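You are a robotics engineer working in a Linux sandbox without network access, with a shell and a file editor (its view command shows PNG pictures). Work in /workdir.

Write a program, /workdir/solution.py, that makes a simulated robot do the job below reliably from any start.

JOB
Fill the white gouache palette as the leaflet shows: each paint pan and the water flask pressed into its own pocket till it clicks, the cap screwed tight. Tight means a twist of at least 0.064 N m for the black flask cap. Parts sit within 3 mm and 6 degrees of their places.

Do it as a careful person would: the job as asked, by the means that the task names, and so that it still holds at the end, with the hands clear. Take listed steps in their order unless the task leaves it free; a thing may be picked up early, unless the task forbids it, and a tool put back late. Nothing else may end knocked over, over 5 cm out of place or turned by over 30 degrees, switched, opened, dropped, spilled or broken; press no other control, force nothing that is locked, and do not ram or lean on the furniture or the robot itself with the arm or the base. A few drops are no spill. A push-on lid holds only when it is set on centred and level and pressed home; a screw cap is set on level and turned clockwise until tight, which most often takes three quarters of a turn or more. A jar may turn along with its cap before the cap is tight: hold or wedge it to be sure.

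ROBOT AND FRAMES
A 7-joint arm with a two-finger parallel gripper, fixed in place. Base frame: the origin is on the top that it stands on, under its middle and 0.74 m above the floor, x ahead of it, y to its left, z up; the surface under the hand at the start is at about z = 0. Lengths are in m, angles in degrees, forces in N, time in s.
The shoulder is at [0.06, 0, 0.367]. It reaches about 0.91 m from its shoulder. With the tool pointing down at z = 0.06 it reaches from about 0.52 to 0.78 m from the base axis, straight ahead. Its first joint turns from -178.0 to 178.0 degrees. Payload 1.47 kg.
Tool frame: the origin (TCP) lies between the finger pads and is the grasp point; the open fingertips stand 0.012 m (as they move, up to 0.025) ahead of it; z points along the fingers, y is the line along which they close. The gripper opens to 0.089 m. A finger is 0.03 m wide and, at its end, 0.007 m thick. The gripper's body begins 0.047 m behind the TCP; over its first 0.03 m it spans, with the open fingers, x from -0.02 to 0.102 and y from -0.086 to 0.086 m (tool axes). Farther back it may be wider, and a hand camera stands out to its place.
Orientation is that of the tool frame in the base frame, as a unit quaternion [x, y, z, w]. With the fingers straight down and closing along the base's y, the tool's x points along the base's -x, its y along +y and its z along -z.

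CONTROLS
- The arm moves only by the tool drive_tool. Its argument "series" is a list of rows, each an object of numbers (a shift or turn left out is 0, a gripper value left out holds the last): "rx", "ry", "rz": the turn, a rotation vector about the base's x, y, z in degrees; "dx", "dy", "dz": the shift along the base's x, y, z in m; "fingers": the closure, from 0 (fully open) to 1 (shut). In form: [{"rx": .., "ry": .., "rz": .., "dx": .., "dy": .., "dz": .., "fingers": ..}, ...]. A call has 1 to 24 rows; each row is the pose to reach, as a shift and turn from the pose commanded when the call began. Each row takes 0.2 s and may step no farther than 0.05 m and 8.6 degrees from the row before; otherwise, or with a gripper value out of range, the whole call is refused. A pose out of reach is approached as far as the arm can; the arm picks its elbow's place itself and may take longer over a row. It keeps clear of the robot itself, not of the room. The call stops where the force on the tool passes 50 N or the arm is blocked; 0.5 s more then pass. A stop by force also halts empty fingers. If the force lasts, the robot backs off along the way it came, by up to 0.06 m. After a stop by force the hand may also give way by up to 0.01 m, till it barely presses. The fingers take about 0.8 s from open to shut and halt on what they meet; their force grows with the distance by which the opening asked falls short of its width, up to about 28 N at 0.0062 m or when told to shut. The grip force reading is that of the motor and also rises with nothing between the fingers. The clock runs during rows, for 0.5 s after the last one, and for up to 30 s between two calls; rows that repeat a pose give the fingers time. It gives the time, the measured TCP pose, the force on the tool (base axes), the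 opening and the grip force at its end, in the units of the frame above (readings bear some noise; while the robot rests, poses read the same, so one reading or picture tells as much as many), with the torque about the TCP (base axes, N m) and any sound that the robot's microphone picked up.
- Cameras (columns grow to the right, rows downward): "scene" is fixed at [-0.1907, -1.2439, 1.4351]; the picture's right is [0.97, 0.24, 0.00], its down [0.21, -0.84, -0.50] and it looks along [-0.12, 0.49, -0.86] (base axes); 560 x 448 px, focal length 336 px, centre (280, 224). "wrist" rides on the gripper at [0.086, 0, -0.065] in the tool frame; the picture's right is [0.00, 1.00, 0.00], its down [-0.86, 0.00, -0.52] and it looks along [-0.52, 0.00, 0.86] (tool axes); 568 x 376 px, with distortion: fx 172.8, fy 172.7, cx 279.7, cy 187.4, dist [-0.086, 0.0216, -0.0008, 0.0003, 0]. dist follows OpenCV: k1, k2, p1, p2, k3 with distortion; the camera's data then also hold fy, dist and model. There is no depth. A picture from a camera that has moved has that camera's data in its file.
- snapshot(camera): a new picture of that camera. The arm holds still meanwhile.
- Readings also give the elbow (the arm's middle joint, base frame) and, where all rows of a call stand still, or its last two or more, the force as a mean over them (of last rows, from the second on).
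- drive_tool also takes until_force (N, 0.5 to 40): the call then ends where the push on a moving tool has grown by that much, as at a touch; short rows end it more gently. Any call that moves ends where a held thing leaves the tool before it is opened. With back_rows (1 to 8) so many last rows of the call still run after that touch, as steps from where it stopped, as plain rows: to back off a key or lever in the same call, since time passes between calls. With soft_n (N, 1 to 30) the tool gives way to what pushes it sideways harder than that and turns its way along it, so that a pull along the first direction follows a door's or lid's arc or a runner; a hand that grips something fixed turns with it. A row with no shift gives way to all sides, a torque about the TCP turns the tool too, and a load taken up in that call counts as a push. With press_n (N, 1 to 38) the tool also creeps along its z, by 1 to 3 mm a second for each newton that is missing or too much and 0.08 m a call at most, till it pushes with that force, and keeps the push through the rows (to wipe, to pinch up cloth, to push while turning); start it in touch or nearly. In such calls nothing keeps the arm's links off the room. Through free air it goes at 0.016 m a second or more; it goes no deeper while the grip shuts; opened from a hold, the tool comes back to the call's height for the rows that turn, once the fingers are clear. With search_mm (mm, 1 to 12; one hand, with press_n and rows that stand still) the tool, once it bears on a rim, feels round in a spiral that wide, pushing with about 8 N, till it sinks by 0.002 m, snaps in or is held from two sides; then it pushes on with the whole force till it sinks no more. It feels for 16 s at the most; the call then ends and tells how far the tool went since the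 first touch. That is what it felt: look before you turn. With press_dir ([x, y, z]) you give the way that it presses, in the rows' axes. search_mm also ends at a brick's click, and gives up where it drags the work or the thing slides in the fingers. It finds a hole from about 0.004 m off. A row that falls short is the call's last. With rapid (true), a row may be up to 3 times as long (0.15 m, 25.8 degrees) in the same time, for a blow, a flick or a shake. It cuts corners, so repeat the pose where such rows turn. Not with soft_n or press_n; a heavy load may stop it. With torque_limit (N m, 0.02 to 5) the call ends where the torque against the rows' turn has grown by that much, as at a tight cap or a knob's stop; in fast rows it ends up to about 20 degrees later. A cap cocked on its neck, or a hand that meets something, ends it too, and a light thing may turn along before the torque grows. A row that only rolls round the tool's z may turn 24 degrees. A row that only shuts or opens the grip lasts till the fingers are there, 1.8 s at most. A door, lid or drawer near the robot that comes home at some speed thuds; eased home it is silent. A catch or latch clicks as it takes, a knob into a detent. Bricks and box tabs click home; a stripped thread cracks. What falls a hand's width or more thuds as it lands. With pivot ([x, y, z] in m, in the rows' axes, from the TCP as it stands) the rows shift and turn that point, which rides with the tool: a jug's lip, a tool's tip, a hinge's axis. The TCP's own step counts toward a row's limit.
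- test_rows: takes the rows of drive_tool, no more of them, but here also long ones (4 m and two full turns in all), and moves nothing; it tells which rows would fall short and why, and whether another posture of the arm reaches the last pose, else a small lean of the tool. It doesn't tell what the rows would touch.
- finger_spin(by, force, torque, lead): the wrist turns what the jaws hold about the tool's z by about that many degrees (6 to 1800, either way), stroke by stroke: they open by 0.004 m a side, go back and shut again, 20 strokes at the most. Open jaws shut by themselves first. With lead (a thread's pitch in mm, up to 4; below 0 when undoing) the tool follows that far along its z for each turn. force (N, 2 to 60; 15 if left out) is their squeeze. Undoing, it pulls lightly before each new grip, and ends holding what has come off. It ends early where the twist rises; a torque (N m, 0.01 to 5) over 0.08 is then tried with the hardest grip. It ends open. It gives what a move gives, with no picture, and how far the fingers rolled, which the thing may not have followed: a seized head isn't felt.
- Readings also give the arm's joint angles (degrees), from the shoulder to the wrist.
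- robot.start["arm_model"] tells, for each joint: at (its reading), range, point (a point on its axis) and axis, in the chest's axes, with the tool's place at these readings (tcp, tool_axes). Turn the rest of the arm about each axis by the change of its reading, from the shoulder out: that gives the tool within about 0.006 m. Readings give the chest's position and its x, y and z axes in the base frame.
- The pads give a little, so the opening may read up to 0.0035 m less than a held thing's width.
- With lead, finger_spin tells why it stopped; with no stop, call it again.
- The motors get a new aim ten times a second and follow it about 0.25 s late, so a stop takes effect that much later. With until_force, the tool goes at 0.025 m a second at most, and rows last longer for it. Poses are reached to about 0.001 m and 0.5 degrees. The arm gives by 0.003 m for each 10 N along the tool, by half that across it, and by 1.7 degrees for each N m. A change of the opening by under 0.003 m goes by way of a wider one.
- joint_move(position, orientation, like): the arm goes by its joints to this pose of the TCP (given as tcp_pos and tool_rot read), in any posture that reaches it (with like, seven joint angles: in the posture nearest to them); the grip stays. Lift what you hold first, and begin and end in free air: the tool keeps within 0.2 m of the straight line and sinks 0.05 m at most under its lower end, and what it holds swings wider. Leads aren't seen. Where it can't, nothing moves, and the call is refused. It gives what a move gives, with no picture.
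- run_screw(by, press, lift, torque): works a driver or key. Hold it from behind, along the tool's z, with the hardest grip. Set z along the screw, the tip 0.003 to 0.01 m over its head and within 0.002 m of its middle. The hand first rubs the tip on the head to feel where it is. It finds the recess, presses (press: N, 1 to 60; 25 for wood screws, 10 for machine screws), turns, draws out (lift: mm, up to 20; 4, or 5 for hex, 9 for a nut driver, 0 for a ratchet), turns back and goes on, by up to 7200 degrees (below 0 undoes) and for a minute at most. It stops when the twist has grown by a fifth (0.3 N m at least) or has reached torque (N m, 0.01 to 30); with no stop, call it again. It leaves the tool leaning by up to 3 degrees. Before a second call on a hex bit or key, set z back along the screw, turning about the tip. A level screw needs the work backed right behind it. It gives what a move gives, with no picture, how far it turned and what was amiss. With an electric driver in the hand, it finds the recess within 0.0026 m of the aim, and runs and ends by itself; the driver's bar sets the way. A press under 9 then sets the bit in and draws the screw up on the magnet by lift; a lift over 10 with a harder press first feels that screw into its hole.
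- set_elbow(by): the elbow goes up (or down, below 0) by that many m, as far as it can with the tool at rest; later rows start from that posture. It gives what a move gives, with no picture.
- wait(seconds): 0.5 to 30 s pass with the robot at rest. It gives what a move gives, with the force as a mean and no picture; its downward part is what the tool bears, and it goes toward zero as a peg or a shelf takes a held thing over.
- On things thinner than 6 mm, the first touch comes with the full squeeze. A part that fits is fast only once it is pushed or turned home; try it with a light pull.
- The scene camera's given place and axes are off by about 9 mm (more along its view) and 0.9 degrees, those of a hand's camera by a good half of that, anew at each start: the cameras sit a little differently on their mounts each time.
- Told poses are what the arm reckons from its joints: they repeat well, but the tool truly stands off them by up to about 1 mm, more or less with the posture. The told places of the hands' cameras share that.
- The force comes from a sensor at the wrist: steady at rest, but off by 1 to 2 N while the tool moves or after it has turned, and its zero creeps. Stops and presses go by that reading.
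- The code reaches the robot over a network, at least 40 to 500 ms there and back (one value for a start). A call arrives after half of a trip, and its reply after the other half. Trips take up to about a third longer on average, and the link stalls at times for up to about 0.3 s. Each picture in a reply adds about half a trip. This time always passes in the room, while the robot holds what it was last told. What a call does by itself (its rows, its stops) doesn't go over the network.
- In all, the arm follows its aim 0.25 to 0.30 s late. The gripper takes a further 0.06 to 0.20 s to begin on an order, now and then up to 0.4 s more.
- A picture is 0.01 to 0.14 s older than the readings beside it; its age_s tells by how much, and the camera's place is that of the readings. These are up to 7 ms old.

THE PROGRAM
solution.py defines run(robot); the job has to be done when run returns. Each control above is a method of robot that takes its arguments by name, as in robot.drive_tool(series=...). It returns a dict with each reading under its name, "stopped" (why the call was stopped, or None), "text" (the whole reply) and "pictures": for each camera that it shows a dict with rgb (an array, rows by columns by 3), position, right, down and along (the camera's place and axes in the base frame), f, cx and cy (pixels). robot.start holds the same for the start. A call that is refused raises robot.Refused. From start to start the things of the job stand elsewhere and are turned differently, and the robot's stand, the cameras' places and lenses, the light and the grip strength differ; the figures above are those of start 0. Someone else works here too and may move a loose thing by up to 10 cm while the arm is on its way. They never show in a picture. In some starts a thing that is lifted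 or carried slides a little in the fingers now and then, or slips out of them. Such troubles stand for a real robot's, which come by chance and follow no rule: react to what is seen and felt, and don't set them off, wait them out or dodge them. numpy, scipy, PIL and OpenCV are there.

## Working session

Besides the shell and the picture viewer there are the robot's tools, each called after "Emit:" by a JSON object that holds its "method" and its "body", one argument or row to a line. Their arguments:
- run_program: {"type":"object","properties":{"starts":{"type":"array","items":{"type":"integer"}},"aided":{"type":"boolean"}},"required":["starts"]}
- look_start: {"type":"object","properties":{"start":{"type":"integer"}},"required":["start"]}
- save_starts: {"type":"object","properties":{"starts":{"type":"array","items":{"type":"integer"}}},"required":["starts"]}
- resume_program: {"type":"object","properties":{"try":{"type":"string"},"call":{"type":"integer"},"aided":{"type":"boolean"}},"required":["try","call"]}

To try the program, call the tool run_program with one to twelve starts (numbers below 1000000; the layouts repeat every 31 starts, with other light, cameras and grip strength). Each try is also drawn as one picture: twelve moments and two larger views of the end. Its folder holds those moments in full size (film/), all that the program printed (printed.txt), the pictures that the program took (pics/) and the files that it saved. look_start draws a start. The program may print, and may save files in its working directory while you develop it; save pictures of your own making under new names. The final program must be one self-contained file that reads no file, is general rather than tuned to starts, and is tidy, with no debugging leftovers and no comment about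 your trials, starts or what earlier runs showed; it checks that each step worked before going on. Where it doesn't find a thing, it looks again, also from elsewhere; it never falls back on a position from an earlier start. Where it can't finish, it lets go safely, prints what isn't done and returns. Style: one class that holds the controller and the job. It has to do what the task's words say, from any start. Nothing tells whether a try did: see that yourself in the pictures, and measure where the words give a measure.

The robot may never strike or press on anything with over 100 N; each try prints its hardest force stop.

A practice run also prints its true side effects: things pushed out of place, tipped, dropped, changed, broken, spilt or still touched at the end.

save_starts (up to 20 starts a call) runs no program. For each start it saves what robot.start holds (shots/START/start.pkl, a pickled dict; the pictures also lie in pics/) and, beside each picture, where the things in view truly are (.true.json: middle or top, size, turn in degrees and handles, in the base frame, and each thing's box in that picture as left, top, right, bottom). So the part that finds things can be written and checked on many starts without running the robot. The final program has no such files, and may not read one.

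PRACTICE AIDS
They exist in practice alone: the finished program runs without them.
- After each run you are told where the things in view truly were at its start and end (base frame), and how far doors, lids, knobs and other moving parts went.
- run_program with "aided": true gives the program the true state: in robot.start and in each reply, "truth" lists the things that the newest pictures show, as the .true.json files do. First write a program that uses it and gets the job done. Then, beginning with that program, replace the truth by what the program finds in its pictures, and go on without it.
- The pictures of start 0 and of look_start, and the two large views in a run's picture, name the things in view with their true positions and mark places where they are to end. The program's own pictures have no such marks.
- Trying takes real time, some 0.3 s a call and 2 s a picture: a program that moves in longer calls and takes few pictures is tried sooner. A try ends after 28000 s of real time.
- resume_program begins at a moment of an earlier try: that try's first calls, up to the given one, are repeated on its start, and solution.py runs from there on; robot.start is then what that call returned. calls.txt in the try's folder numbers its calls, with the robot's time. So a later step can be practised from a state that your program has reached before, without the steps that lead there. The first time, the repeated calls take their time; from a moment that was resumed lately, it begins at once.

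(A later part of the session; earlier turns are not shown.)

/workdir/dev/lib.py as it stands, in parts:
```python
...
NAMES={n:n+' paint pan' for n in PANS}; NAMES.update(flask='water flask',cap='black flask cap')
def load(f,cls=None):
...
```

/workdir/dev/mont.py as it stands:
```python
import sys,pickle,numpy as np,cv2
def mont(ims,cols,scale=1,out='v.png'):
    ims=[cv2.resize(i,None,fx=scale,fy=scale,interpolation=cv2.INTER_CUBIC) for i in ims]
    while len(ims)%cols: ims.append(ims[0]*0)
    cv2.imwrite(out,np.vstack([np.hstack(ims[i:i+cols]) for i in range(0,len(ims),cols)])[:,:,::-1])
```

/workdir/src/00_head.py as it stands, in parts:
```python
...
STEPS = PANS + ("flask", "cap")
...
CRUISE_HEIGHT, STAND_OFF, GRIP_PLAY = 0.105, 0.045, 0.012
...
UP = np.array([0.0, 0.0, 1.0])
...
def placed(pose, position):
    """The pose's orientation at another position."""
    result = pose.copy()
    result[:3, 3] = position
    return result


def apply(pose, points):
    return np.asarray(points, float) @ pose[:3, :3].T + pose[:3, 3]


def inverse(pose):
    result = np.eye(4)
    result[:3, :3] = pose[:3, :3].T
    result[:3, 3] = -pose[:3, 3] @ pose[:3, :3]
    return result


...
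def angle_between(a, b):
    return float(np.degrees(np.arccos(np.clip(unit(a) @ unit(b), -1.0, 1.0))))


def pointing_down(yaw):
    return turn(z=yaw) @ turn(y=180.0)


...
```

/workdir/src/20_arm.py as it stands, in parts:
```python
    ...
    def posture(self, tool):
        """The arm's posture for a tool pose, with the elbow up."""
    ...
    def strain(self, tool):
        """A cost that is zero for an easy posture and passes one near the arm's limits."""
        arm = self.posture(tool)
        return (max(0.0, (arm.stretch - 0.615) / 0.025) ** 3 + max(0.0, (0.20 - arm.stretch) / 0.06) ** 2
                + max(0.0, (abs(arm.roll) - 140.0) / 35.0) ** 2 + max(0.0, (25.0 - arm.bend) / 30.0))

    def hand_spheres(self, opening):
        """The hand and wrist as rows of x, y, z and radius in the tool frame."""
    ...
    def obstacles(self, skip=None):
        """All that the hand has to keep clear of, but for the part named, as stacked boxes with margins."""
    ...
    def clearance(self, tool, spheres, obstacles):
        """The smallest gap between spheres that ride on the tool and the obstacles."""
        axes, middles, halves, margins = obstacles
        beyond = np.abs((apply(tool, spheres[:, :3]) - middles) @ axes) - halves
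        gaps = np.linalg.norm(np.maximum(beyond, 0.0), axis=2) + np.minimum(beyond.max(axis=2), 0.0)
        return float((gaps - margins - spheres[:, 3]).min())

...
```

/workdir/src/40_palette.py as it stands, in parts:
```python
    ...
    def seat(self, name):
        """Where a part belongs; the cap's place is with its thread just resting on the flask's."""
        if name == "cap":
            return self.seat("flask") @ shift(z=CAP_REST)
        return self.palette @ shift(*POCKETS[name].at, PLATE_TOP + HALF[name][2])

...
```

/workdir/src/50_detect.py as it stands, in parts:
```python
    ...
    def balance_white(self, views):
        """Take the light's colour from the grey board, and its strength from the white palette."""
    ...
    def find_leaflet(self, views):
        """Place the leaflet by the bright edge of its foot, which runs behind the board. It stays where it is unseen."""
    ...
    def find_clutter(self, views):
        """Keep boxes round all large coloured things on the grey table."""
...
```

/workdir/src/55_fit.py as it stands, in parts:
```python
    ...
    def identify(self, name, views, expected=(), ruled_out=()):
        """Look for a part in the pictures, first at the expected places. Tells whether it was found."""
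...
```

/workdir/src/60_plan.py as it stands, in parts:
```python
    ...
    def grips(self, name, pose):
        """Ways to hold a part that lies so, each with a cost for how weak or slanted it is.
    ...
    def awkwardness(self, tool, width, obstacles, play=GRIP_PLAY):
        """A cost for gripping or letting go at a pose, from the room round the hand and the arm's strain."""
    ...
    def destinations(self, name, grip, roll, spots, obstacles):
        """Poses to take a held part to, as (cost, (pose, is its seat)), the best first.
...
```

```bash
cd /workdir && cat src/55_fit.py src/60_plan.py
```

```text
    # ------------------------------------------------------------------ fitting a part's pose

    def close_up(self, name, view, middle):
        """A picture redrawn as if it had been aimed at a point, with maps of its edges and its paint.

        Edges are kept as complex numbers with twice their angle, so that their two sides count alike.
        """
        eye = self.eye(view)
        along = unit(middle - eye)
        right = unit(np.cross(view.told[:3, 1], along))
        camera = shift(*eye)
        camera[:3, :3] = np.c_[right, np.cross(along, right), along]
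        depth, reach = distance(eye, middle), np.linalg.norm(HALF[name]) + 0.022
        pixel = depth / view.focal[0] / CELL
        image = self.top_view(view, placed(camera, middle), (reach, reach), CELL)[0]
        image = cv2.GaussianBlur(image, (0, 0), 0.45 * pixel)
        grey = image.mean(axis=2)
        gain = pixel / np.sqrt(cv2.GaussianBlur(grey, (0, 0), 6 * pixel) + 20)
        slope_y, slope_x = np.gradient((2 * image - grey[..., None]) * gain[..., None], axis=(0, 1))
        doubled = ((slope_x + 1j * slope_y) ** 2).sum(axis=2)
        strength = np.sqrt(np.abs(doubled)).astype(np.float32) + 1e-6
        strongest = cv2.GaussianBlur(cv2.dilate(strength, np.ones((int(3 * pixel) | 1,) * 2)), (0, 0), pixel)
        edges = -doubled / strength / (strongest + 0.5)
        paint = self.likeness(name, image) if name in PANS else np.zeros_like(grey)
        sharp = np.dstack([edges.real, edges.imag, paint, np.ones_like(grey)]).astype(np.float32)
        maps = {blur: cv2.GaussianBlur(sharp, (0, 0), blur / CELL) * np.float32([np.hypot(1, blur / 0.0012)] * 2 + [1, 1])
                for blur in (0.0012, 0.0008, 0.0004)}
        return SimpleNamespace(camera=camera, scale=depth / CELL, middle=(len(grey) - 1) / 2, maps={0: sharp, **maps},
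                               image=image)

    def probes(self, name, close_up, poses):
        """For each pose, the pixels of a close-up to probe and the weights to give its maps there."""
        model = SHAPES[name]
        seen = inverse(close_up.camera) @ poses
        axes, origins = seen[:, :3, :3].transpose(0, 2, 1), seen[:, None, :3, 3]
        eyes = -(axes @ origins.transpose(0, 2, 1))[..., 0]

        def facing(points, normals):
            return (eyes @ normals.T - (points * normals).sum(axis=1)) / np.linalg.norm(eyes, axis=1, keepdims=True)

        left, right = facing(model.points, model.left), facing(model.points, model.right)
        shown = np.where(left * right < 0, 1.0, np.clip(np.minimum(left, right) / 0.3, 0.0, 1.0) * ~model.soft)
        for middle, half in model.solids:
            shown *= ~hidden(model.points, eyes, middle, half)
        steps = model.steps @ axes
        way = steps[..., 0] + 1j * steps[..., 1]
        length = np.abs(way) + 1e-9
        doubled = way ** 2 / length * shown
        area = np.maximum(facing(model.spots, model.areas), 0.0) * PAINT_WORTH
        weights = np.concatenate([np.dstack([doubled.real, doubled.imag, 0 * length, -MISSING_EDGE * length * shown]),
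                                  np.dstack([0 * area, 0 * area, area, -0.4 * area])], axis=1)
        local = np.vstack([model.points, model.spots]) @ axes + origins
        pixels = local[..., :2] / local[..., 2:] * close_up.scale + close_up.middle
        return pixels.astype(np.float32), weights.astype(np.float32)

    def agreement(self, name, close_ups, poses, blur):
        """How well each pose explains the close-ups."""
        total = 0.0
        for close_up in close_ups:
            pixels, weights = self.probes(name, close_up, poses)
            total += np.einsum("pnm,pnm->p", cv2.remap(close_up.maps[blur], pixels, None, cv2.INTER_LINEAR), weights)
        return total / len(close_ups)

    def quality(self, name, close_ups, pose):
        """The least share, over the close-ups, of the edges and of the paint that show where a pose puts them."""
        shares = []
        for close_up in close_ups:
            pixels, weights = self.probes(name, close_up, pose[None])
            found = (cv2.remap(close_up.maps[0], pixels, None, cv2.INTER_LINEAR) * weights).sum(axis=(0, 1))
            length, area = np.hypot(weights[..., 0], weights[..., 1]).sum(), weights[..., 2].sum()
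            shares.append(((found[0] + found[1]) / length, (found[2] + 1e-3) / (area + 1e-3)))
        return np.mean(shares, axis=0)

    def attitudes(self, name):
        """Orientations that a part may rest in: upright, leaning, on a side or upside down."""
        rests = [turn(), turn(x=180), turn(x=90), turn(y=90)]
        rests += [turn(z=way) @ turn(x=lean) @ turn(z=-way) for way in range(0, 180, 45) for lean in (25, 45)]
        rests += [turn(z=way) @ turn(x=lean) @ turn(z=-way) for way in (0, 90) for lean in (68, 112, 155)]
        if name == "cap":
            rests = [turn(x=lean) for lean in (0, 22, 40, 65, 90)]
        return np.array([turn(z=yaw) @ rest for rest in rests
                         for yaw in range(0, 360 if abs(rest[2, 2]) < 0.99 else 180, 15)])

    def depth_below(self, name, poses):
        """How far a part reaches below its middle."""
        upward = np.abs(poses[..., 2, :3])
        if name == "cap":
            return HALF[name][0] * np.hypot(upward[..., 0], upward[..., 1]) + HALF[name][2] * upward[..., 2]
        return upward @ HALF[name]

    def first_guesses(self, name, close_ups, middle):
        """The best place near a point for each attitude, with the part on the table, the board or the palette."""
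        poses = self.attitudes(name)
        poses[:, :3, 3] = middle
        offsets = np.array(list(itertools.product(np.arange(-0.0175, 0.018, 0.0025), repeat=3)))
        totals, span = 0.0, 14
        for close_up in close_ups:
            pixels, weights = self.probes(name, close_up, poses)
            maps = cv2.resize(close_up.maps[0.0012], None, fx=0.25, fy=0.25, interpolation=cv2.INTER_AREA)
            column, row = np.moveaxis(np.clip(np.round((pixels - 1.5) / 4).astype(int), 0, len(maps) - 1), -1, 0)
            drawn = np.zeros((len(poses), *maps.shape), np.float32)
            np.add.at(drawn, (np.arange(len(poses))[:, None], row, column), weights)
            windows = sliding_window_view(np.pad(maps, ((span, span), (span, span), (0, 0))), maps.shape)
            scores = drawn.reshape(len(poses), -1) @ windows.reshape((2 * span + 1) ** 2, -1).T
            moved = np.clip(np.round(offsets @ close_up.camera[:3, :2] / (4 * CELL)).astype(int), -span, span) + span
            totals = totals + scores[:, moved[:, 1] * (2 * span + 1) + moved[:, 0]]
        foot = middle[2] + offsets[:, 2] - self.depth_below(name, poses)[:, None]
        totals[(foot < -0.006) | (foot > 0.036)] = -1.0
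        poses[:, :3, 3] += offsets[totals.argmax(axis=1)]
        return poses[np.argsort(-totals.max(axis=1))]

    def climb(self, name, close_ups, poses, schedule, freedom=np.eye(6)):
        """Improve poses by random steps along the rows of freedom (shift, turn), and return the best.

        The schedule tells how many poses to keep, the size of the steps, the blur and the number of rounds.
        """
        for keep, step, blur, rounds in schedule:
            poses = poses[:keep]
            for _ in range(rounds):
                moves = self.random.normal(size=(20, len(freedom))) @ freedom * step / np.sqrt(len(freedom))
                moves = np.vstack([np.zeros(6), moves, -moves])
                turns = Rotation.from_rotvec(moves[:, 3:] * 1.5 / np.linalg.norm(HALF[name])).as_matrix()
                trials = np.repeat(poses[:, None], len(moves), axis=1)
                trials[..., :3, :3] = turns @ trials[..., :3, :3]
                trials[..., :3, 3] += moves[:, :3]
                scores = self.agreement(name, close_ups, trials.reshape(-1, 4, 4), blur).reshape(len(poses), -1)
                poses = trials[np.arange(len(poses)), scores.argmax(axis=1)]
            poses = poses[np.argsort(-scores.max(axis=1))]
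        return poses[0]

    def fit_near(self, name, views, pose, freedom):
        """The pose that fits best within a few millimetres of one expected, or None if the part is not there."""
        close_ups = [self.close_up(name, view, pose[:3, 3]) for view in views]
        pose = self.climb(name, close_ups, pose[None], FINE_FIT, freedom)
        edges, paint = self.quality(name, close_ups, pose)
        self.note("   near", name, round(edges, 2), round(paint, 2))
        return pose if edges > LEAST_EDGES[name] - 0.08 and paint > LEAST_PAINT else None

    def fit_anew(self, name, views, middle):
        """The part's pose in any attitude near a point, and how clearly it shows; one that lies flat is set level."""
        close_ups = [self.close_up(name, view, middle) for view in views]
        pose = self.climb(name, close_ups, self.first_guesses(name, close_ups, middle), BROAD_FIT + FINE_FIT)
        if name == "cap" and pose[2, 2] < 0:
            pose = pose @ turn(x=180)
        upward = pose[:3, np.abs(pose[2, :3]).argmax()]
        upward = upward * np.sign(upward[2])
        if name == "cap" and abs(pose[2, 2]) < 0.7:
            upward = unit(UP - pose[:3, 2] * pose[2, 2])
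        if angle_between(upward, UP) < 8.0:
            level = placed(turn(*unit(np.cross(upward, UP)) * angle_between(upward, UP)) @ pose, pose[:3, 3])
            pose = self.climb(name, close_ups, level[None], FINE_FIT, np.eye(6)[[0, 1, 2, 5]])
        edges, paint = self.quality(name, close_ups, pose)
        return pose, edges * (paint > LEAST_PAINT), (edges, paint)

    def views_of(self, name, views, place):
        """Up to three pictures that show a place clearly, from near by and from different sides."""
        chosen, obstacles, size = [], self.obstacles(skip=name), np.linalg.norm(HALF[name])
        outline = place + 0.7 * size * np.vstack([np.eye(3), -np.eye(3)])
        for view in sorted(views, key=lambda view: distance(self.eye(view), place)):
            way = self.eye(view) - place
            if (self.in_sight(view, self.project(view, outline)).all() and angle_between(way, UP) < 60.0
                    and not self.blocked(self.eye(view), place, 0.5 * size, obstacles)
                    and all(angle_between(way, self.eye(other) - place) > 12.0 for other in chosen)):
                chosen.append(view)
        return chosen[:3]

    def identify(self, name, views, expected=(), ruled_out=()):
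        """Look for a part in the pictures, first at the expected places. Tells whether it was found."""
        def places():
            yield from expected
            yield from [place for place in self.sightings(name, views)
                        if all(distance(place[:2], other[:2]) > 0.025 for other in [*expected, *ruled_out])][:4]

        best, found = LEAST_EDGES[name], None
        for place in places():
            chosen = self.views_of(name, views, place)
            if chosen:
                pose, clearness, q = self.fit_anew(name, chosen, place)
                self.note("   fit", name, len(chosen), np.round(q, 2), (apply(inverse(self.palette), pose[:3, 3]) * 1000).round(), round(angle_between(pose[:3, 2], UP)))
                clearness -= 0.06 * (len(chosen) == 1)
                if clearness > best and self.is_vacant(name, pose[:3, 3]):
                    best, found = clearness, pose
                if best > LEAST_EDGES[name] + 0.12:
                    break
        if found is not None:
            self.parts[name] = found
        return found is not None

    # ------------------------------------------------------------------ searching

    def survey(self, views, middle, half, limit):
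        """Add pictures until an area (palette frame) has been seen twice all over, and learn what stands round it."""
        x, y = self.table_grid(0.04)
        area = (np.abs(x - middle[0]) <= half[0]) & (np.abs(y - middle[1]) <= half[1]) & (y < BOARD_HALF[1] + 0.06)
        spots = apply(self.palette, np.c_[x[area], y[area], np.full(area.sum(), 0.02)])
        spots = spots[[self.clearance(shift(*spot), np.zeros((1, 4)), self.stacked(STAND)) > 0.05
                       and distance(spot[:2], SHOULDER[:2]) < 0.9 for spot in spots]]

        def seen_in(view):
            ways = self.eye(view) - spots
            ranges = np.linalg.norm(ways, axis=1)
            return self.in_sight(view, self.project(view, spots), 15.0) & (ways[:, 2] > 0.65 * ranges) & (ranges < 0.38)

        def gain(tool, eye):
            return need @ seen_in(SimpleNamespace(**{**vars(self.last_view), "told": tool @ self.mount}))

        views, tried = list(views), np.zeros(len(spots))
        for _ in range(limit):
            need = np.maximum(2.0 - sum(seen_in(view) for view in views), 0.0) * 0.3 ** tried
            crowding = np.exp(-np.linalg.norm(spots[:, None] - spots, axis=2) ** 2 / 0.12 ** 2) @ need
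            if crowding.max(initial=0.0) < 1.5:
                break
            target = spots[np.argmax(crowding * (1 - 0.4 * np.linalg.norm(spots - self.tool[:3, 3], axis=1)))]
            tried += np.linalg.norm(spots - target, axis=1) < 0.07
            try:
                views.append(self.look_at(target, 0.26, lambda tool, eye: -4 * gain(tool, eye) / min(need.sum(), 60.0)))
            except RuntimeError:
                self.note("survey: no look at", target.round(2))
        return views

    def take_stock(self, views):
        """Learn from the pictures where the leaflet, the clutter and the loose parts are."""
        self.find_leaflet(views)
        self.find_clutter(views)
        for name in STEPS:
            if name not in self.seated:
                self.identify(name, views)

    def look_closely(self, name):
        """Fit a part anew from two close pictures, and its neighbours too. Tells whether it showed there."""
        aim = self.parts[name][:3, 3]
        first = self.look_at(aim, 0.15)
        way = self.eye(first) - aim
        views = [first, self.look_at(aim, 0.15, lambda tool, eye: max(0.0, 38.0 - angle_between(eye - aim, way)) / 10)]
        self.find_leaflet(views)
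        self.find_clutter(views)
        for other, pose in list(self.parts.items()):
            if other not in self.seated + [name] and distance(pose[:3, 3], aim) < 0.15 and len(self.views_of(other, views, pose[:3, 3])) > 1:
                self.identify(other, views, [pose[:3, 3]])
        if not self.identify(name, views, [aim]):
            del self.parts[name]
        self.close_views = views
        return name in self.parts and distance(self.parts[name][:3, 3], aim) < 0.04 and len(self.views_of(name, views, self.parts[name][:3, 3])) > 1

    def locate(self, name):
        """Get a part's exact pose. If it is not where it was, search round that place and then everywhere."""
        last = apply(inverse(self.palette), self.parts.get(name, self.tool)[:3, 3])
        areas = [(last, (0.13, 0.13), 3)] * (name in self.parts) + [((0, 0), WORK_AREA, 12)] * 2
        views, ruled_out = [], []
        for _ in range(10):
            if name in self.parts:
                aim = self.parts[name][:3, 3]
                if self.look_closely(name):
                    return
                ruled_out += [aim] * (name not in self.parts and bool(views))
            elif not (views and self.identify(name, views, ruled_out=ruled_out)):
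                self.require(areas, "it was not found")
                self.note("searching for", name)
                views, ruled_out = self.survey([], *areas.pop(0)), []
        raise RuntimeError("it was not seen clearly")

    # ------------------------------------------------------------------ planning a grasp

    def grips(self, name, pose):
        """Ways to hold a part that lies so, each with a cost for how weak or slanted it is.

        The fingers close along the y axis of the part's frame turned by `spin`, and lean round that axis.
        """
        level, top = GRIP_LEVEL[name], min(HALF[name][2], FLASK_SHOULDER)
        for spin in range(0, 360, 30 if name == "cap" else 90):
            across, width = (0.005, 0.03) if name == "cap" else np.abs(turn(z=spin)[:2, :2] @ HALF[name][:2]) * [1, 2]
            face = np.array(list(itertools.product(np.linspace(-across, across, 15) * 0.93,
                                                   np.linspace(-HALF[name][2], top, 21) * 0.95 - level)))
            whole = np.mean((np.abs(face[:, 0]) < 0.014) & (face[:, 1] > 0))
            for lean in range(-180, 180, 6):
                aim = turn(z=spin) @ shift(z=level) @ turn(y=180.0 + lean)
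                slant = angle_between(-(pose @ aim)[:3, 2], UP)
                if slant > 64.0:
                    continue
                along_x, along_z = (face @ turn(y=180.0 + lean)[np.ix_((0, 2), (0, 2))]).T
                for aside, bite in itertools.product((0.0, -0.005, 0.005, -0.01, 0.01), (0.0, -0.005, -0.0025, 0.003)):
                    cover = np.mean((np.abs(along_x - aside) < 0.014) & (along_z < bite)) / whole
                    if cover > 0.25:
                        cost = (3 * max(0.0, 1 - cover) ** 2 + 40 * (abs(aside) + abs(bite)) + abs(lean) / 150
                                + 0.4 * (slant / 45) ** 2)
                        tool = aim @ shift(x=aside, z=bite - fingertip_reach(width))
                        yield cost, SimpleNamespace(tool=tool, width=width, spin=spin, lean=lean, cost=cost,
                                                    square=lean == 0 and aside == 0 and -0.003 < bite <= 0)

    def awkwardness(self, tool, width, obstacles, play=GRIP_PLAY):
        """A cost for gripping or letting go at a pose, from the room round the hand and the arm's strain."""
        spheres = self.hand_spheres(width + play)
        gap = self.clearance(tool, np.vstack([spheres, self.hand_spheres(width)]), obstacles)
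        for back in (0.012, 0.025, STAND_OFF):
            if gap > 0.0007:
                gap = min(gap, self.clearance(tool @ shift(z=-back), spheres, obstacles))
        if gap <= 0.0007 or self.strain(tool) > 2.5:
            return np.inf
        roomy = self.clearance(tool, spheres[spheres[:, 2] < 0.0], obstacles)
        return (max(0.0, 0.0055 - gap) / 0.002) ** 2 + 30 * max(0.0, 0.018 - roomy) + 2 * self.strain(tool)

    def free_spots(self, name, obstacles):
        """The two best level places with room to set a part down and take it up again."""
        x, y = self.table_grid(0.03)
        beyond = np.maximum(np.abs(x) - BOARD_HALF[0], np.abs(y) - BOARD_HALF[1])
        usable = (np.abs(beyond) > 0.04) & (np.abs(x) < BOARD_HALF[0] + 0.05) & (y > -0.23) & (y < 0.07)
        spots = apply(self.palette, np.c_[x[usable], y[usable], np.where(beyond[usable] < 0, BOARD_TOP, 0.0)])
        things = tuple(array[obstacles[1][:, 0, 2] > 0.0] for array in obstacles)
        here = self.parts.get(name, self.tool)[:3, 3]

        def cost(spot):
            near, far = (self.clearance(shift(*spot), np.array([[0.0, 0.0, z, 0.0]]), things) for z in (0.015, 0.1))
            return (60 * max(0.0, 0.07 - near) + 8 * max(0.0, 0.14 - far)
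                    + 8 * max(0.0, abs(distance(spot[:2], SHOULDER[:2]) - 0.47) - 0.07)
                    + distance(spot, here) + distance(spot, self.seat(name)[:3, 3]))

        ranked = sorted(spots, key=cost)
        return [ranked[0], next(spot for spot in ranked if distance(spot, ranked[0]) > 0.12)]

    def destinations(self, name, grip, roll, spots, obstacles):
        """Poses to take a held part to, as (cost, (pose, is its seat)), the best first.

        A part that cannot go straight to its seat is set down upright, or failing that on its side.
        """
        options = []
        if grip.square and (name not in PANS or grip.spin % 180 == 0):
            for yaw in range(0, 360, 30 if name == "cap" else 180):
                pose = self.seat(name) @ turn(z=yaw)
                eye = apply(inverse(self.palette) @ pose @ grip.tool, self.mount[:3, 3])
                options.append((2.0 * distance(eye[:2], (0.03, -0.02)), (pose, True)))
        for tip, cost in ((0, 3.0), (-90, 7.0), (90, 7.0)):
            attitude = turn(y=tip) @ turn(z=-grip.spin)
            resting = placed(attitude, UP * self.depth_below(name, attitude))
            spheres = self.hand_spheres(grip.width)
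            if (apply(resting @ grip.tool, spheres[:, :3])[:, 2] - spheres[:, 3]).min() < 0.001:
                continue
            for (number, spot), yaw in itertools.product(enumerate(spots), range(0, 360, 30)):
                pose = shift(*spot) @ turn(z=yaw) @ resting
                sideways = abs(unit((spot - SHOULDER) * [1, 1, 0]) @ turn(z=yaw)[:3, 0])
                options.append((cost + 0.3 * number + 2 * sideways * (tip != 0), (pose, False)))

        def surcharge(option):
            pose, is_seat = option
            tool = pose @ grip.tool
            turning = abs(self.posture(tool).roll - roll) / 200
            if is_seat:
                return turning + 2 * self.strain(tool) + (0.0 if self.clearance(tool, self.hand_spheres(grip.width), obstacles) > 0 else np.inf)
            return turning + self.awkwardness(tool, grip.width, obstacles)

        return cheapest_first(options, surcharge)

    def plan_grasps(self, name):
        """Grips for a located part, the best first, counting in what each lets the hand do next."""
        pose, obstacles = self.parts[name], self.obstacles(skip=name)
        spots = self.free_spots(name, obstacles)

        def least_onward(grip):
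            return 0.0 if grip.square else 3.0 if abs(grip.lean) < 66 else 7.0

        def surcharge(grip):
            tool = pose @ grip.tool
            cost = self.awkwardness(tool, grip.width, obstacles)
            if not np.isfinite(cost):
                return cost
            roll = self.posture(tool).roll
            cost += 2.5 * sum(distance(tool[:3, 3], failed[:3, 3]) < 0.012 and np.linalg.norm(rotation_between(tool, failed)) < 15
                              for failed in self.failed_grasps)
            onward = next(self.destinations(name, grip, roll, spots, obstacles), (np.inf,))[0]
            return cost + onward - least_onward(grip) + abs(roll - self.reply["joint angles"][6]) / 1000

        options = [(cost + least_onward(grip), grip) for cost, grip in self.grips(name, pose)]
        return cheapest_first(options, surcharge)
```

```bash
cd /workdir && cat src/70_job.py src/90_run.py dev/tail.py dev/build.sh dev/lib.py dev/t_plan.py
```

```text
    # ------------------------------------------------------------------ handling

    def settle(self, goal):
        """Go to a pose near by, and correct what the arm falls short of it."""
        self.require(self.slide(goal), f"the hand was stopped ({self.reply['stopped']})")
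        if distance(goal[:3, 3], self.tool[:3, 3]) > 0.0004:
            self.slide(goal)

    def pick_up(self, name):
        """Grip a located part and lift it."""
        def approaches():
            tried = []
            for cost, grip in self.plan_grasps(name):
                tool = self.parts[name] @ grip.tool
                if all(np.linalg.norm(rotation_between(tool, other)) > 3.0 for other in tried):
                    tried.append(tool)
                    self.note("  grip", round(cost, 2), "spin", grip.spin, "lean", grip.lean, "square", grip.square, grip.tool[:3, 3].round(4))
                    yield tool @ shift(z=-STAND_OFF), [tool], grip

        grip = self.travel(approaches())
        self.set_opening(grip.width + GRIP_PLAY)
        pose = self.fit_near(name, [self.shoot()], self.parts[name], np.eye(6)[[0, 1, 5]])
        self.require(pose is not None and distance(pose[:3, 3], self.parts[name][:3, 3]) < 0.003, "it is no longer there")
        self.note("  shift", ((pose - self.parts[name])[:3, 3] * 1000).round(1))
        self.parts[name] = pose = placed(self.parts[name], (pose[:3, 3] + self.parts[name][:3, 3]) / 2)
        grasp = pose @ grip.tool
        self.failed_grasps.append(grasp)
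        self.slide(grasp, 0.005, until_force=6.0)
        self.require(distance(grasp[:3, 3], self.tool[:3, 3]) < 0.003, "the fingers met something on their way down")
        self.set_opening(0.0)
        self.require(abs(self.reply["gripper_width"] - grip.width) < 0.004, f"the grip is {self.reply['gripper_width']} m wide")
        self.failed_grasps.pop()
        in_hand = inverse(grip.tool)
        in_hand[[0, 2], 3] = (inverse(self.tool) @ pose)[[0, 2], 3]
        self.held = SimpleNamespace(name=name, in_hand=in_hand, grip=grip)
        del self.parts[name]
        self.slide(self.tool @ shift(z=-0.022))
        self.check_hold()

    def check_hold(self):
        self.require(self.reply["gripper_width"] > self.held.grip.width - 0.005, "it slipped out of the fingers")

    def check_slide(self, view):
        """See how the part sits in the fingers now. Tells whether it has moved there."""
        name, expected = self.held.name, self.tool @ self.held.in_hand
        x, y, z = self.tool[:3, :3].T
        freedom = np.array([[*x, 0, 0, 0], [*z, 0, 0, 0], [0, 0, 0, *y]])
        close_ups = [self.close_up(name, view, expected[:3, 3])]
        near = self.climb(name, close_ups, expected[None], FINE_FIT[2:], freedom)
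        starts = np.array([placed(turn(*y * lean) @ expected, expected[:3, 3] + x * aside + z * along)
                           for aside, along, lean in itertools.product(np.linspace(-0.008, 0.008, 9), np.linspace(-0.004, 0.008, 7), range(-30, 31, 10))])
        far = self.climb(name, close_ups, starts[np.argsort(-self.agreement(name, close_ups, starts, 0.0008))], FINE_FIT, freedom)
        for label, pose in (("expected", expected), ("near", near), ("far", far)):
            self.note("  in hand", label, (apply(inverse(self.tool), pose[:3, 3]) * 1000 - self.held.in_hand[:3, 3] * 1000).round(1),
                      round(rotation_between(expected, pose) @ y, 1), self.agreement(name, close_ups, pose[None], 0).round(4), self.quality(name, close_ups, pose).round(2))
        return False

    def carry(self, to_seat=True):
        """Take the held part to just above its seat or a free spot. Returns that pose, and whether it is the seat."""
        name, grip, obstacles = self.held.name, self.held.grip, self.obstacles()

        def approaches():
            for cost, (pose, is_seat) in self.destinations(name, grip, self.reply["joint angles"][6],
                                                           self.free_spots(name, obstacles), obstacles):
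                if to_seat or not is_seat:
                    tool = pose @ inverse(self.held.in_hand)
                    self.note("  to", "seat" if is_seat else "spot", round(cost, 2), (apply(inverse(self.palette), pose[:3, 3]) * 1000).round(), round(angle_between(pose[:3, 2], UP)))
                    yield shift(z=HOVER[name] if is_seat else 0.015) @ tool, [tool], (pose, is_seat)

        destination = self.travel(approaches())
        self.check_hold()
        return destination

    def let_go(self, pose):
        """Open the fingers a little and draw back, leaving the part at about that pose."""
        self.parts[self.held.name] = pose
        self.set_opening(max(self.reply["gripper_width"], self.held.grip.width) + GRIP_PLAY - 0.003)
        self.held = None
        self.slide(self.tool @ shift(z=-STAND_OFF - 0.005))

    def set_down(self, pose):
        """Lower the held part until it rests, and let go."""
        self.slide(shift(z=-0.004) @ pose @ inverse(self.held.in_hand), 0.003, until_force=4.0)
        self.note("  set down", (self.tool @ self.held.in_hand - pose)[:3, 3].round(4), self.reply["force"])
        self.let_go(pose)

    def line_up(self, pose):
        """Above the seat, look at both the palette and the held part, and bring the two in line.

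        Returns the tool's pose with the part at its seat, or None if the part has slid too far in the fingers.
        """
        view, on_palette = self.shoot(), inverse(self.palette) @ pose
        self.fit_palette([view], [self.palette], False)
        if self.check_slide(view):
            return None
        goal = self.palette @ on_palette @ inverse(self.held.in_hand)
        self.settle(shift(z=HOVER[self.held.name] - 0.006) @ goal)
        self.note("  lined up", ((self.tool - goal)[:3, 3] * 1000).round(1), rotation_between(self.tool, goal).round(1))
        return goal

    def clicked(self):
        """Whether the last catch heard has taken, and not let go again."""
        return [sound for sound in self.sounds if sound in ("snap", "click", "pop")][-1:] in (["snap"], ["click"])

    def press_in(self, goal):
        """Push the held part into its pocket till it clicks; where it lands on the rim, feel for the pocket."""
        name, self.sounds = self.held.name, []
        self.slide(shift(z=-0.004) @ goal, 0.001, until_force=7.0)
        self.note("  pushed", ((self.tool - goal)[:3, 3] * 1000).round(1), self.reply["force"], self.sounds)
        if not self.clicked():
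            self.check_hold()
            on_rim = self.tool[2, 3] - goal[2, 3] > 0.002
            self.command("drive_tool", series=[{}] * 4, press_n=16.0, **({"search_mm": 5.0} if on_rim else {}))
            self.note("  pressed", on_rim, ((self.tool - goal)[:3, 3] * 1000).round(1), self.reply["force"], self.sounds, self.reply["stopped"])
        self.let_go(self.tool @ self.held.in_hand)
        self.require(self.clicked(), "it did not click")
        self.require(self.is_at(name, self.seat(name), [self.shoot()]), "it does not show in its pocket")

    def is_at(self, name, place, views):
        """Whether the pictures show a part at a place, to within the job's tolerance."""
        pose = self.fit_near(name, views, place, np.eye(6)[[0, 1, 5]])
        if pose is not None:
            self.note("  at", name, ((pose - place)[:3, 3] * 1000).round(1), rotation_between(place, pose).round(1))
        if pose is None or distance(pose[:3, 3], place[:3, 3]) > 0.0022:
            return False
        self.parts[name] = place
        return True

    def screw_on(self, goal):
        """Set the held cap on the flask's neck and turn it clockwise until it is tight."""
        self.slide(shift(z=-0.005) @ goal, 0.001, until_force=4.0)
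        self.note("  cap touch", ((self.tool - goal)[:3, 3] * 1000).round(1), self.reply["force"])
        self.check_hold()
        for _ in range(3):
            reply = self.command("finger_spin", by=720, force=20, torque=CAP_TORQUE, lead=CAP_LEAD)
            self.note("  spin", ((self.tool - goal)[:3, 3] * 1000).round(1), reply["text"].replace("\n", " | "))
            if reply["stopped"]:
                break
        self.let_go(self.seat("cap") @ shift(z=-CAP_TRAVEL))
        self.require(reply["stopped"], "it did not get tight")
        self.require(self.is_at("cap", self.parts["cap"], [self.shoot()]), "it does not show screwed down")

    def recover(self):
        """After a setback, leave nothing in the hand and get it clear."""
        if self.held and self.reply["gripper_width"] > self.held.grip.width - 0.005:
            try:
                self.slide(self.drawn_back(self.tool, self.tool[2, 3] + 0.02))
                self.set_down(self.carry(to_seat=False)[0])
            except (RuntimeError, self.robot.Refused):
                self.slide(placed(self.tool, [*self.tool[:2, 3], 0.02]), 0.004, until_force=4.0)
        if self.held:
            pose = self.tool @ self.held.in_hand
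            self.parts[self.held.name] = placed(pose, [*pose[:2, 3], BOARD_TOP + HALF[self.held.name][2]])
            self.held = None
        if self.reply["grip_force"] > 5.0:
            self.set_opening(max(self.reply["gripper_width"] + 0.01, 0.04))
        self.slide(self.drawn_back(self.tool, CRUISE_HEIGHT))

    # ------------------------------------------------------------------ the job

    def install(self, name):
        """Bring one part to its place, by way of a free spot if it has to be gripped anew."""
        trouble = "it could not be brought into a good grip"
        for _ in range(10):
            try:
                self.note(name)
                self.locate(name)
                self.pick_up(name)
                pose, is_seat = self.carry()
                if not is_seat:
                    self.set_down(pose)
                    continue
                goal = self.line_up(pose)
                self.require(goal is not None, "it slid in the fingers")
                (self.screw_on if name == "cap" else self.press_in)(goal)
                self.seated.append(name)
                return
            except (RuntimeError, self.robot.Refused) as setback:
                trouble = setback
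                self.note("SETBACK", setback)
                self.recover()
        raise RuntimeError(f"{name}: {trouble}")

    def run(self):
        try:
            views = self.find_palette()
            self.balance_white(views)
            self.take_stock(self.survey(views[1:], (0.0, -0.04), (0.40, 0.21), 10) + views[:1])
            for name in STEPS:
                self.install(name)
            print("The palette is filled and the cap is tight.")
        except (RuntimeError, self.robot.Refused) as trouble:
            print(f"Stopped: {trouble}. Not done: {', '.join(name for name in STEPS if name not in self.seated)}.")
        self.recover()
        self.slide(self.drawn_back(self.tool, 0.2))


def run(robot):
    PaletteFiller(robot).run()

import pickle,time,traceback
NAMES={n:n+' paint pan' for n in PANS}; NAMES.update(flask='water flask',cap='black flask cap')
class Dev(PaletteFiller):
    def shoot(self):
        import sys
        r=self.robot.snapshot(camera='wrist'); f=sys._getframe(1); tag=f.f_code.co_name
        if tag=='look_at': tag=f.f_back.f_code.co_name
        self.shots.append(dict(tag=tag,step=STEPS[min(len(self.seated),7)],t=self.reply['t'],pic=r['pictures']['wrist'],tool=self.tool,truth=r.get('truth'),w=self.reply['gripper_width'],j=self.reply['joint angles'],held=self.held and dict(name=self.held.name,in_hand=self.held.in_hand),palette=self.palette,parts=dict(self.parts),seated=list(self.seated),leaflet=self.leaflet,clutter=list(self.clutter)))
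        for t in r.get('truth') or []:
            if self.held and t['name']==NAMES[self.held.name]:
                self.note('  TRUE in hand',((apply(inverse(self.tool),t['centre'])-self.held.in_hand[:3,3])*1e3).round(1),t.get('tilt'))
        self.last_view=self.as_view(r['pictures']['wrist'])
        return self.last_view
    def command(self,control,**a):
        r=PaletteFiller.command(self,control,**a)
        if r.get('heard'): self.note('  heard',r['heard'])
        if r['stopped'] and 'until_force' not in a: self.note('  stopped',control,r['stopped'])
        return r
def run(robot):
    j=Dev(robot); j.shots=[]
    try: j.run()
    finally:
        print('cpu',round(time.process_time()),'shots',len(j.shots))
        pickle.dump(dict(new=True,shots=j.shots,palette=j.palette,err=j.mount_error,mount=j.mount,white=j.white),open('shots.pkl','wb'))
cd /workdir; cat src/[0-8]*.py dev/tail.py $@ > solution.py; python -m py_compile solution.py
import pickle,glob,sys,numpy as np,cv2
src=''.join(open(f).read() for f in sorted(glob.glob('/workdir/src/*.py')))
exec(compile(src,'src','exec'))
sys.path.insert(0,'/workdir/dev')
from mont import mont
NAMES={n:n+' paint pan' for n in PANS}; NAMES.update(flask='water flask',cap='black flask cap')
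def load(f,cls=None):
    d=pickle.load(open(f,'rb'))
    j=object.__new__(cls or PaletteFiller)
    j.mount=d['mount']; j.mount_error=d['err']; j.palette=d['palette']; j.random=np.random.default_rng(0); j.clutter=[]; j.clutter_map=None; j.last_seen={}; j.failed_grasps=[]; j.parts={}; j.seated=[]; j.held=None; j.reply=dict(t=0); j.leaflet=j.palette@shift(y=0.15)
    vs=[]; truth={}
    for x in d['shots']:
        j.tool=x['tool']; v=j.as_view(x['pic']); v.tag=x['tag']
        for t in x['truth'] or []: truth[t['name']]=t
        v.truth=dict(truth); vs.append(v)
    j.views=[v for v in vs if v.tag in('palette','survey')]
    j.note=lambda *a:None
    if not d.get('new'): j.fit_palette(vs[1:5],[j.palette]*4,True)
    return j,vs,truth
def crop(j,v,c,r=40):
    p=j.project(v,np.array(c)); 
    return cv2.getRectSubPix(v.rgb,(2*r,2*r),tuple(map(float,np.round(p)+0.5))).clip(0,255).astype(np.uint8)

FILES=sorted(glob.glob('/workdir/runs/010_start*/shots.pkl'))+sorted(glob.glob('/workdir/runs/009_start*/shots.pkl'))[1:]
def overlay(j,name,patch,pose,size=200):
    im=cv2.resize(patch.image.clip(0,255).astype(np.uint8),(size,size),interpolation=cv2.INTER_CUBIC); k=size/len(patch.image)
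    px,w=j.probes(name,patch,pose[None]); n=len(SHAPES[name].points)
    for p,q in zip(px[0,:n],w[0,:n]):
        if q[3]<-1e-4*MISSING_EDGE: cv2.circle(im,tuple(np.round(((p+0.5)*k-0.5)*16).astype(int).tolist()),12,(0,255,255),-1,cv2.LINE_AA,4)
    return im
def errors(pose,t,name):
    tilt=angle_between(pose[:3,2],UP); yaw=np.degrees(np.arctan2(pose[1,0],pose[0,0]))
    dy=0 if name=='cap' or t.get('tilt',0)>60 else (yaw-t['yaw']+90)%180-90
    return (pose[:3,3]-t['centre'])*1e3,tilt-t.get('tilt',0),dy
exec(open('dev/lib.py').read())
import time
for f in FILES:
    j,vs,T=load(f); V=j.views; j.balance_white(V); j.find_leaflet(V); j.find_clutter(V); j.reply={'joint angles':[0]*7,'t':0,'gripper_width':0.04}
    for n in STEPS:
        w=[v for v in vs if v.tag==n] or V
        j.identify(n,w,[np.array(w[-1].truth[NAMES[n]]['centre'])])
    o=[]
    for n in STEPS:
        if n not in j.parts: o.append(n+' none'); continue
        t0=time.time(); r=next(j.plan_grasps(n),None)
        if r is None: o.append(f'{n} NOPLAN {time.time()-t0:.1f}s')
        else:
            c,g=r; ob=j.obstacles(n); d=next(j.destinations(n,g,0,j.free_spots(n,ob),ob))
            o.append(f'{n[:3]} {c:.1f}'+('' if d[1][1] else f' [T{angle_between(j.parts[n][:3,2],UP):.0f} spin{g.spin} lean{g.lean} -> T{angle_between(d[1][0][:3,2],UP):.0f} cost{g.cost:.1f}]')+(f' {time.time()-t0:.1f}s' if time.time()-t0>1 else ''))
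        j.parts[n]=j.seat(n)
    print(f[14:-10],' | '.join(o))
```

```bash
cd /workdir && cat > dev/t_cost.py <<'EOF'
exec(open('dev/lib.py').read())
import time
f=sys.argv[1]
j,vs,T=load(glob.glob(f'runs/*_start{f}/shots.pkl')[-1]); V=j.views; j.balance_white(V); j.find_leaflet(V); j.find_clutter(V); j.reply={'joint angles':[0]*7,'t':0,'gripper_width':0.04}
for n in STEPS:
    w=[v for v in vs if v.tag==n] or V
    j.identify(n,w,[np.array(w[-1].truth[NAMES[n]]['centre'])])
for n in STEPS:
    pose=j.parts[n]; ob=j.obstacles(n)
    print(n,(apply(inverse(j.palette),pose[:3,3])*1e3).round(1),'true z',T[NAMES[n]]['centre'][2],'tilt',round(angle_between(pose[:3,2],UP)))
    for c,g in sorted([x for x in j.grips(n,pose) if x[1].square],key=lambda x:x[0])[:4]:
        tool=pose@g.tool; sp=j.hand_spheres(g.width+GRIP_PLAY)
        d=next(j.destinations(n,g,j.posture(tool).roll,[],ob),(np.inf,))[0]
        print('   ',g.spin,round(c,2),g.tool[:3,3].round(4),'gap',round(j.clearance(tool,np.vstack([sp,j.hand_spheres(g.width)]),ob)*1e3,1),'roomy',round(j.clearance(tool,sp[sp[:,2]<0],ob)*1e3,1),'strain',round(j.strain(tool),2),'awk',round(j.awkwardness(tool,g.width,ob),2),'dest',round(d,2))
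    j.parts[n]=j.seat(n)
EOF
python dev/t_cost.py 12
```

```text
yellow [-248.4  -74.5   15.7] true z 0.016 tilt 0
    0 0.0 [-0.      0.      0.0243] gap 6.4 roomy 41.5 strain 0.0 awk 0.0 dest 1.4
    90 0.0 [-0.     -0.      0.0247] gap 6.4 roomy 40.8 strain 0.5 awk 1.01 dest inf
    180 0.0 [ 0.     -0.      0.0243] gap 6.4 roomy 41.5 strain 0.0 awk 0.0 dest 1.08
    270 0.0 [0.     0.     0.0247] gap 6.4 roomy 40.8 strain 0.0 awk 0.0 dest inf
orange [116.8 134.3  11.3] true z 0.011 tilt 39
    0 0.3 [-0.      0.      0.0243] gap -103.1 roomy -103.1 strain 0.75 awk inf dest 1.82
    90 0.3 [-0.     -0.      0.0247] gap -103.1 roomy -103.1 strain 0.0 awk inf dest inf
    270 0.3 [0.     0.     0.0247] gap -103.1 roomy -103.1 strain 0.0 awk inf dest inf
    180 0.3 [ 0.     -0.      0.0243] gap -103.1 roomy -103.1 strain 0.0 awk inf dest 1.4
red [-288.7   28.5   16.4] true z 0.016 tilt 0
    0 0.0 [-0.      0.      0.0243] gap 7.1 roomy 40.2 strain 0.73 awk 1.47 dest 1.89
    90 0.0 [-0.     -0.      0.0247] gap 7.1 roomy 35.7 strain 0.0 awk 0.0 dest inf
    180 0.0 [ 0.     -0.      0.0243] gap 7.1 roomy 14.8 strain 0.0 awk 0.1 dest 1.5
    270 0.0 [0.     0.     0.0247] gap 7.1 roomy 35.7 strain 0.0 awk 0.0 dest inf
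blue [-194.1 -137.7    9.1] true z 0.011 tilt 31
    0 0.19 [-0.      0.      0.0243] gap -1.0 roomy 29.0 strain 2.13 awk inf dest 1.42
    90 0.19 [-0.     -0.      0.0247] gap -3.9 roomy 20.9 strain 2.13 awk inf dest inf
    180 0.19 [ 0.     -0.      0.0243] gap -1.0 roomy 20.7 strain 2.3 awk inf dest 1.23
    270 0.19 [0.     0.     0.0247] gap -3.9 roomy 20.9 strain 2.13 awk inf dest inf
green [193.7 113.7  16.6] true z 0.016 tilt 0
    0 0.0 [-0.      0.      0.0243] gap 7.3 roomy 12.9 strain 0.48 awk 1.12 dest 1.81
    90 0.0 [-0.     -0.      0.0247] gap 7.3 roomy 33.8 strain 0.48 awk 0.96 dest inf
    180 0.0 [ 0.     -0.      0.0243] gap 7.3 roomy 42.4 strain 0.5 awk 1.01 dest 1.9
    270 0.0 [0.     0.     0.0247] gap 7.3 roomy 33.8 strain 0.48 awk 0.96 dest inf
brown [-245.9  112.    11.6] true z 0.016 tilt 0
    0 0.0 [-0.      0.      0.0243] gap 2.3 roomy 27.4 strain 0.34 awk 3.19 dest 1.66
    90 0.0 [-0.     -0.      0.0247] gap 2.3 roomy 8.6 strain 0.0 awk 2.79 dest inf
    180 0.0 [ 0.     -0.      0.0243] gap 2.3 roomy 27.4 strain 0.0 awk 2.51 dest 1.64
    270 0.0 [0.     0.     0.0247] gap 2.3 roomy 36.8 strain 0.0 awk 2.51 dest inf
flask [302.6  21.7  35.5] true z 0.035 tilt 0
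    0 0.0 [-0.      0.      0.0207] gap 22.5 roomy 57.5 strain 0.7 awk 1.39 dest 1.54
    90 0.0 [-0.     -0.      0.0199] gap 22.5 roomy 58.1 strain 0.7 awk 1.41 dest 1.49
    180 0.0 [ 0.     -0.      0.0207] gap 22.5 roomy 57.5 strain 0.7 awk 1.39 dest 1.3
    270 0.0 [0.     0.     0.0199] gap 22.5 roomy 58.1 strain 0.71 awk 1.42 dest 1.64
cap [  86.8 -115.1   17.4] true z 0.017 tilt 0
    0 0.0 [-0.      0.      0.0227] gap -19.9 roomy -19.9 strain 1.56 awk inf dest inf
    30 0.0 [-0.     -0.      0.0227] gap -19.9 roomy -19.9 strain 2.17 awk inf dest inf
    60 0.0 [-0.     -0.      0.0227] gap 1.3 roomy 1.3 strain 1.97 awk 8.74 dest inf
    90 0.0 [-0.     -0.      0.0227] gap 6.4 roomy 10.2 strain 1.56 awk 3.35 dest inf
```

```bash
cd /workdir && cat >> dev/t_cost.py <<'EOF'
print(j.palette.round(3))
for r in np.arange(0.2,0.85,0.05):
    t=placed(pointing_down(180),[r,0,0.04]); p=j.posture(t); print(round(r,2),round(p.stretch,3),p.joints.round(),round(j.strain(t),2))
print(j.leaflet.round(3), (inverse(j.palette)@j.leaflet).round(3))
EOF
python dev/t_cost.py 12 | tail -26; python - <<'EOF'
import pickle
d=pickle.load(open('/workdir/shots/0/start.pkl','rb'))
print(d['arm_model'])
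EOF
```

```text
    60 0.0 [-0.     -0.      0.0227] gap 1.3 roomy 1.3 strain 1.97 awk 8.74 dest inf
    90 0.0 [-0.     -0.      0.0227] gap 6.4 roomy 10.2 strain 1.56 awk 3.35 dest inf
[[-0.    1.    0.    0.33]
 [-1.   -0.    0.    0.24]
 [ 0.    0.    1.    0.  ]
 [ 0.    0.    0.    1.  ]]
0.2 0.102 [ -0.  18.   0. 187.  -0. -25.   0.] 4.32
0.25 0.139 [ -0.  14.   0. 180.  -0. -14.   0.] 2.33
0.3 0.182 [ -0.  15.   0. 172.  -0.  -7.   0.] 1.14
0.35 0.228 [ -0.  18.   0. 163.  -0.  -0.   0.] 0.85
0.4 0.276 [  0.  21.   0. 153.   0.   5.   0.] 0.66
0.45 0.324 [  0.  25.   0. 144.   0.  11.   0.] 0.47
0.5 0.373 [ -0.  30.   0. 133.   0.  16.   0.] 0.29
0.55 0.422 [ -0.  36.   0. 122.   0.  22.   0.] 0.09
0.6 0.471 [ -0.  41.   0. 110.   0.  28.   0.] 0.0
0.65 0.52 [-0. 48.  0. 97.  0. 35.  0.] 0.0
0.7 0.57 [-0. 57.  0. 80.  0. 43.  0.] 0.0
0.75 0.619 [-0. 68.  0. 58.  0. 54.  0.] 0.0
0.8 0.669 [-0. 87.  0. 23.  0. 70.  0.] 9.97
[[-0.     1.     0.     0.496]
 [-1.    -0.     0.     0.242]
 [ 0.     0.     1.     0.   ]
 [ 0.     0.     0.     1.   ]] [[ 1.     0.     0.    -0.002]
 [ 0.     1.     0.     0.166]
 [ 0.     0.     1.     0.   ]
 [ 0.     0.     0.     1.   ]]
{'at': [-55.16, -20.68, 4.7, 135.35, 1.82, 65.3, 128.46], 'range': [[-175.0, 175.0], [-116.0, 118.0], [-175.0, 175.0], [-3.0, 181.0], [-175.0, 175.0], [-95.0, 178.0], [-175.0, 175.0]], 'point': [[0.06, 0.0, 0.0], [0.06, 0.0, 0.0], [0.0009, 0.0849, 0.2742], [0.0324, 0.0472, 0.2926], [0.248, -0.2202, 0.2198], [0.248, -0.2202, 0.2198], [0.2953, -0.2797, 0.1227]], 'axis': [[0.0, 0.0, 1.0], [0.8208, 0.5712, 0.0], [-0.2017, 0.2899, 0.9356], [0.7743, 0.6322, -0.0289], [0.5651, -0.7112, -0.4182], [0.783, 0.6221, 0.0], [-0.0002, 0.0003, -1.0]], 'slides': [False, False, False, False, False, False, False], 'tcp':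 [0.2952, -0.2797, -0.0271], 'tool_axes': [[-1.0, -0.0002, 0.0002], [-0.0002, 1.0, 0.0003], [-0.0002, 0.0003, -1.0]]}
```

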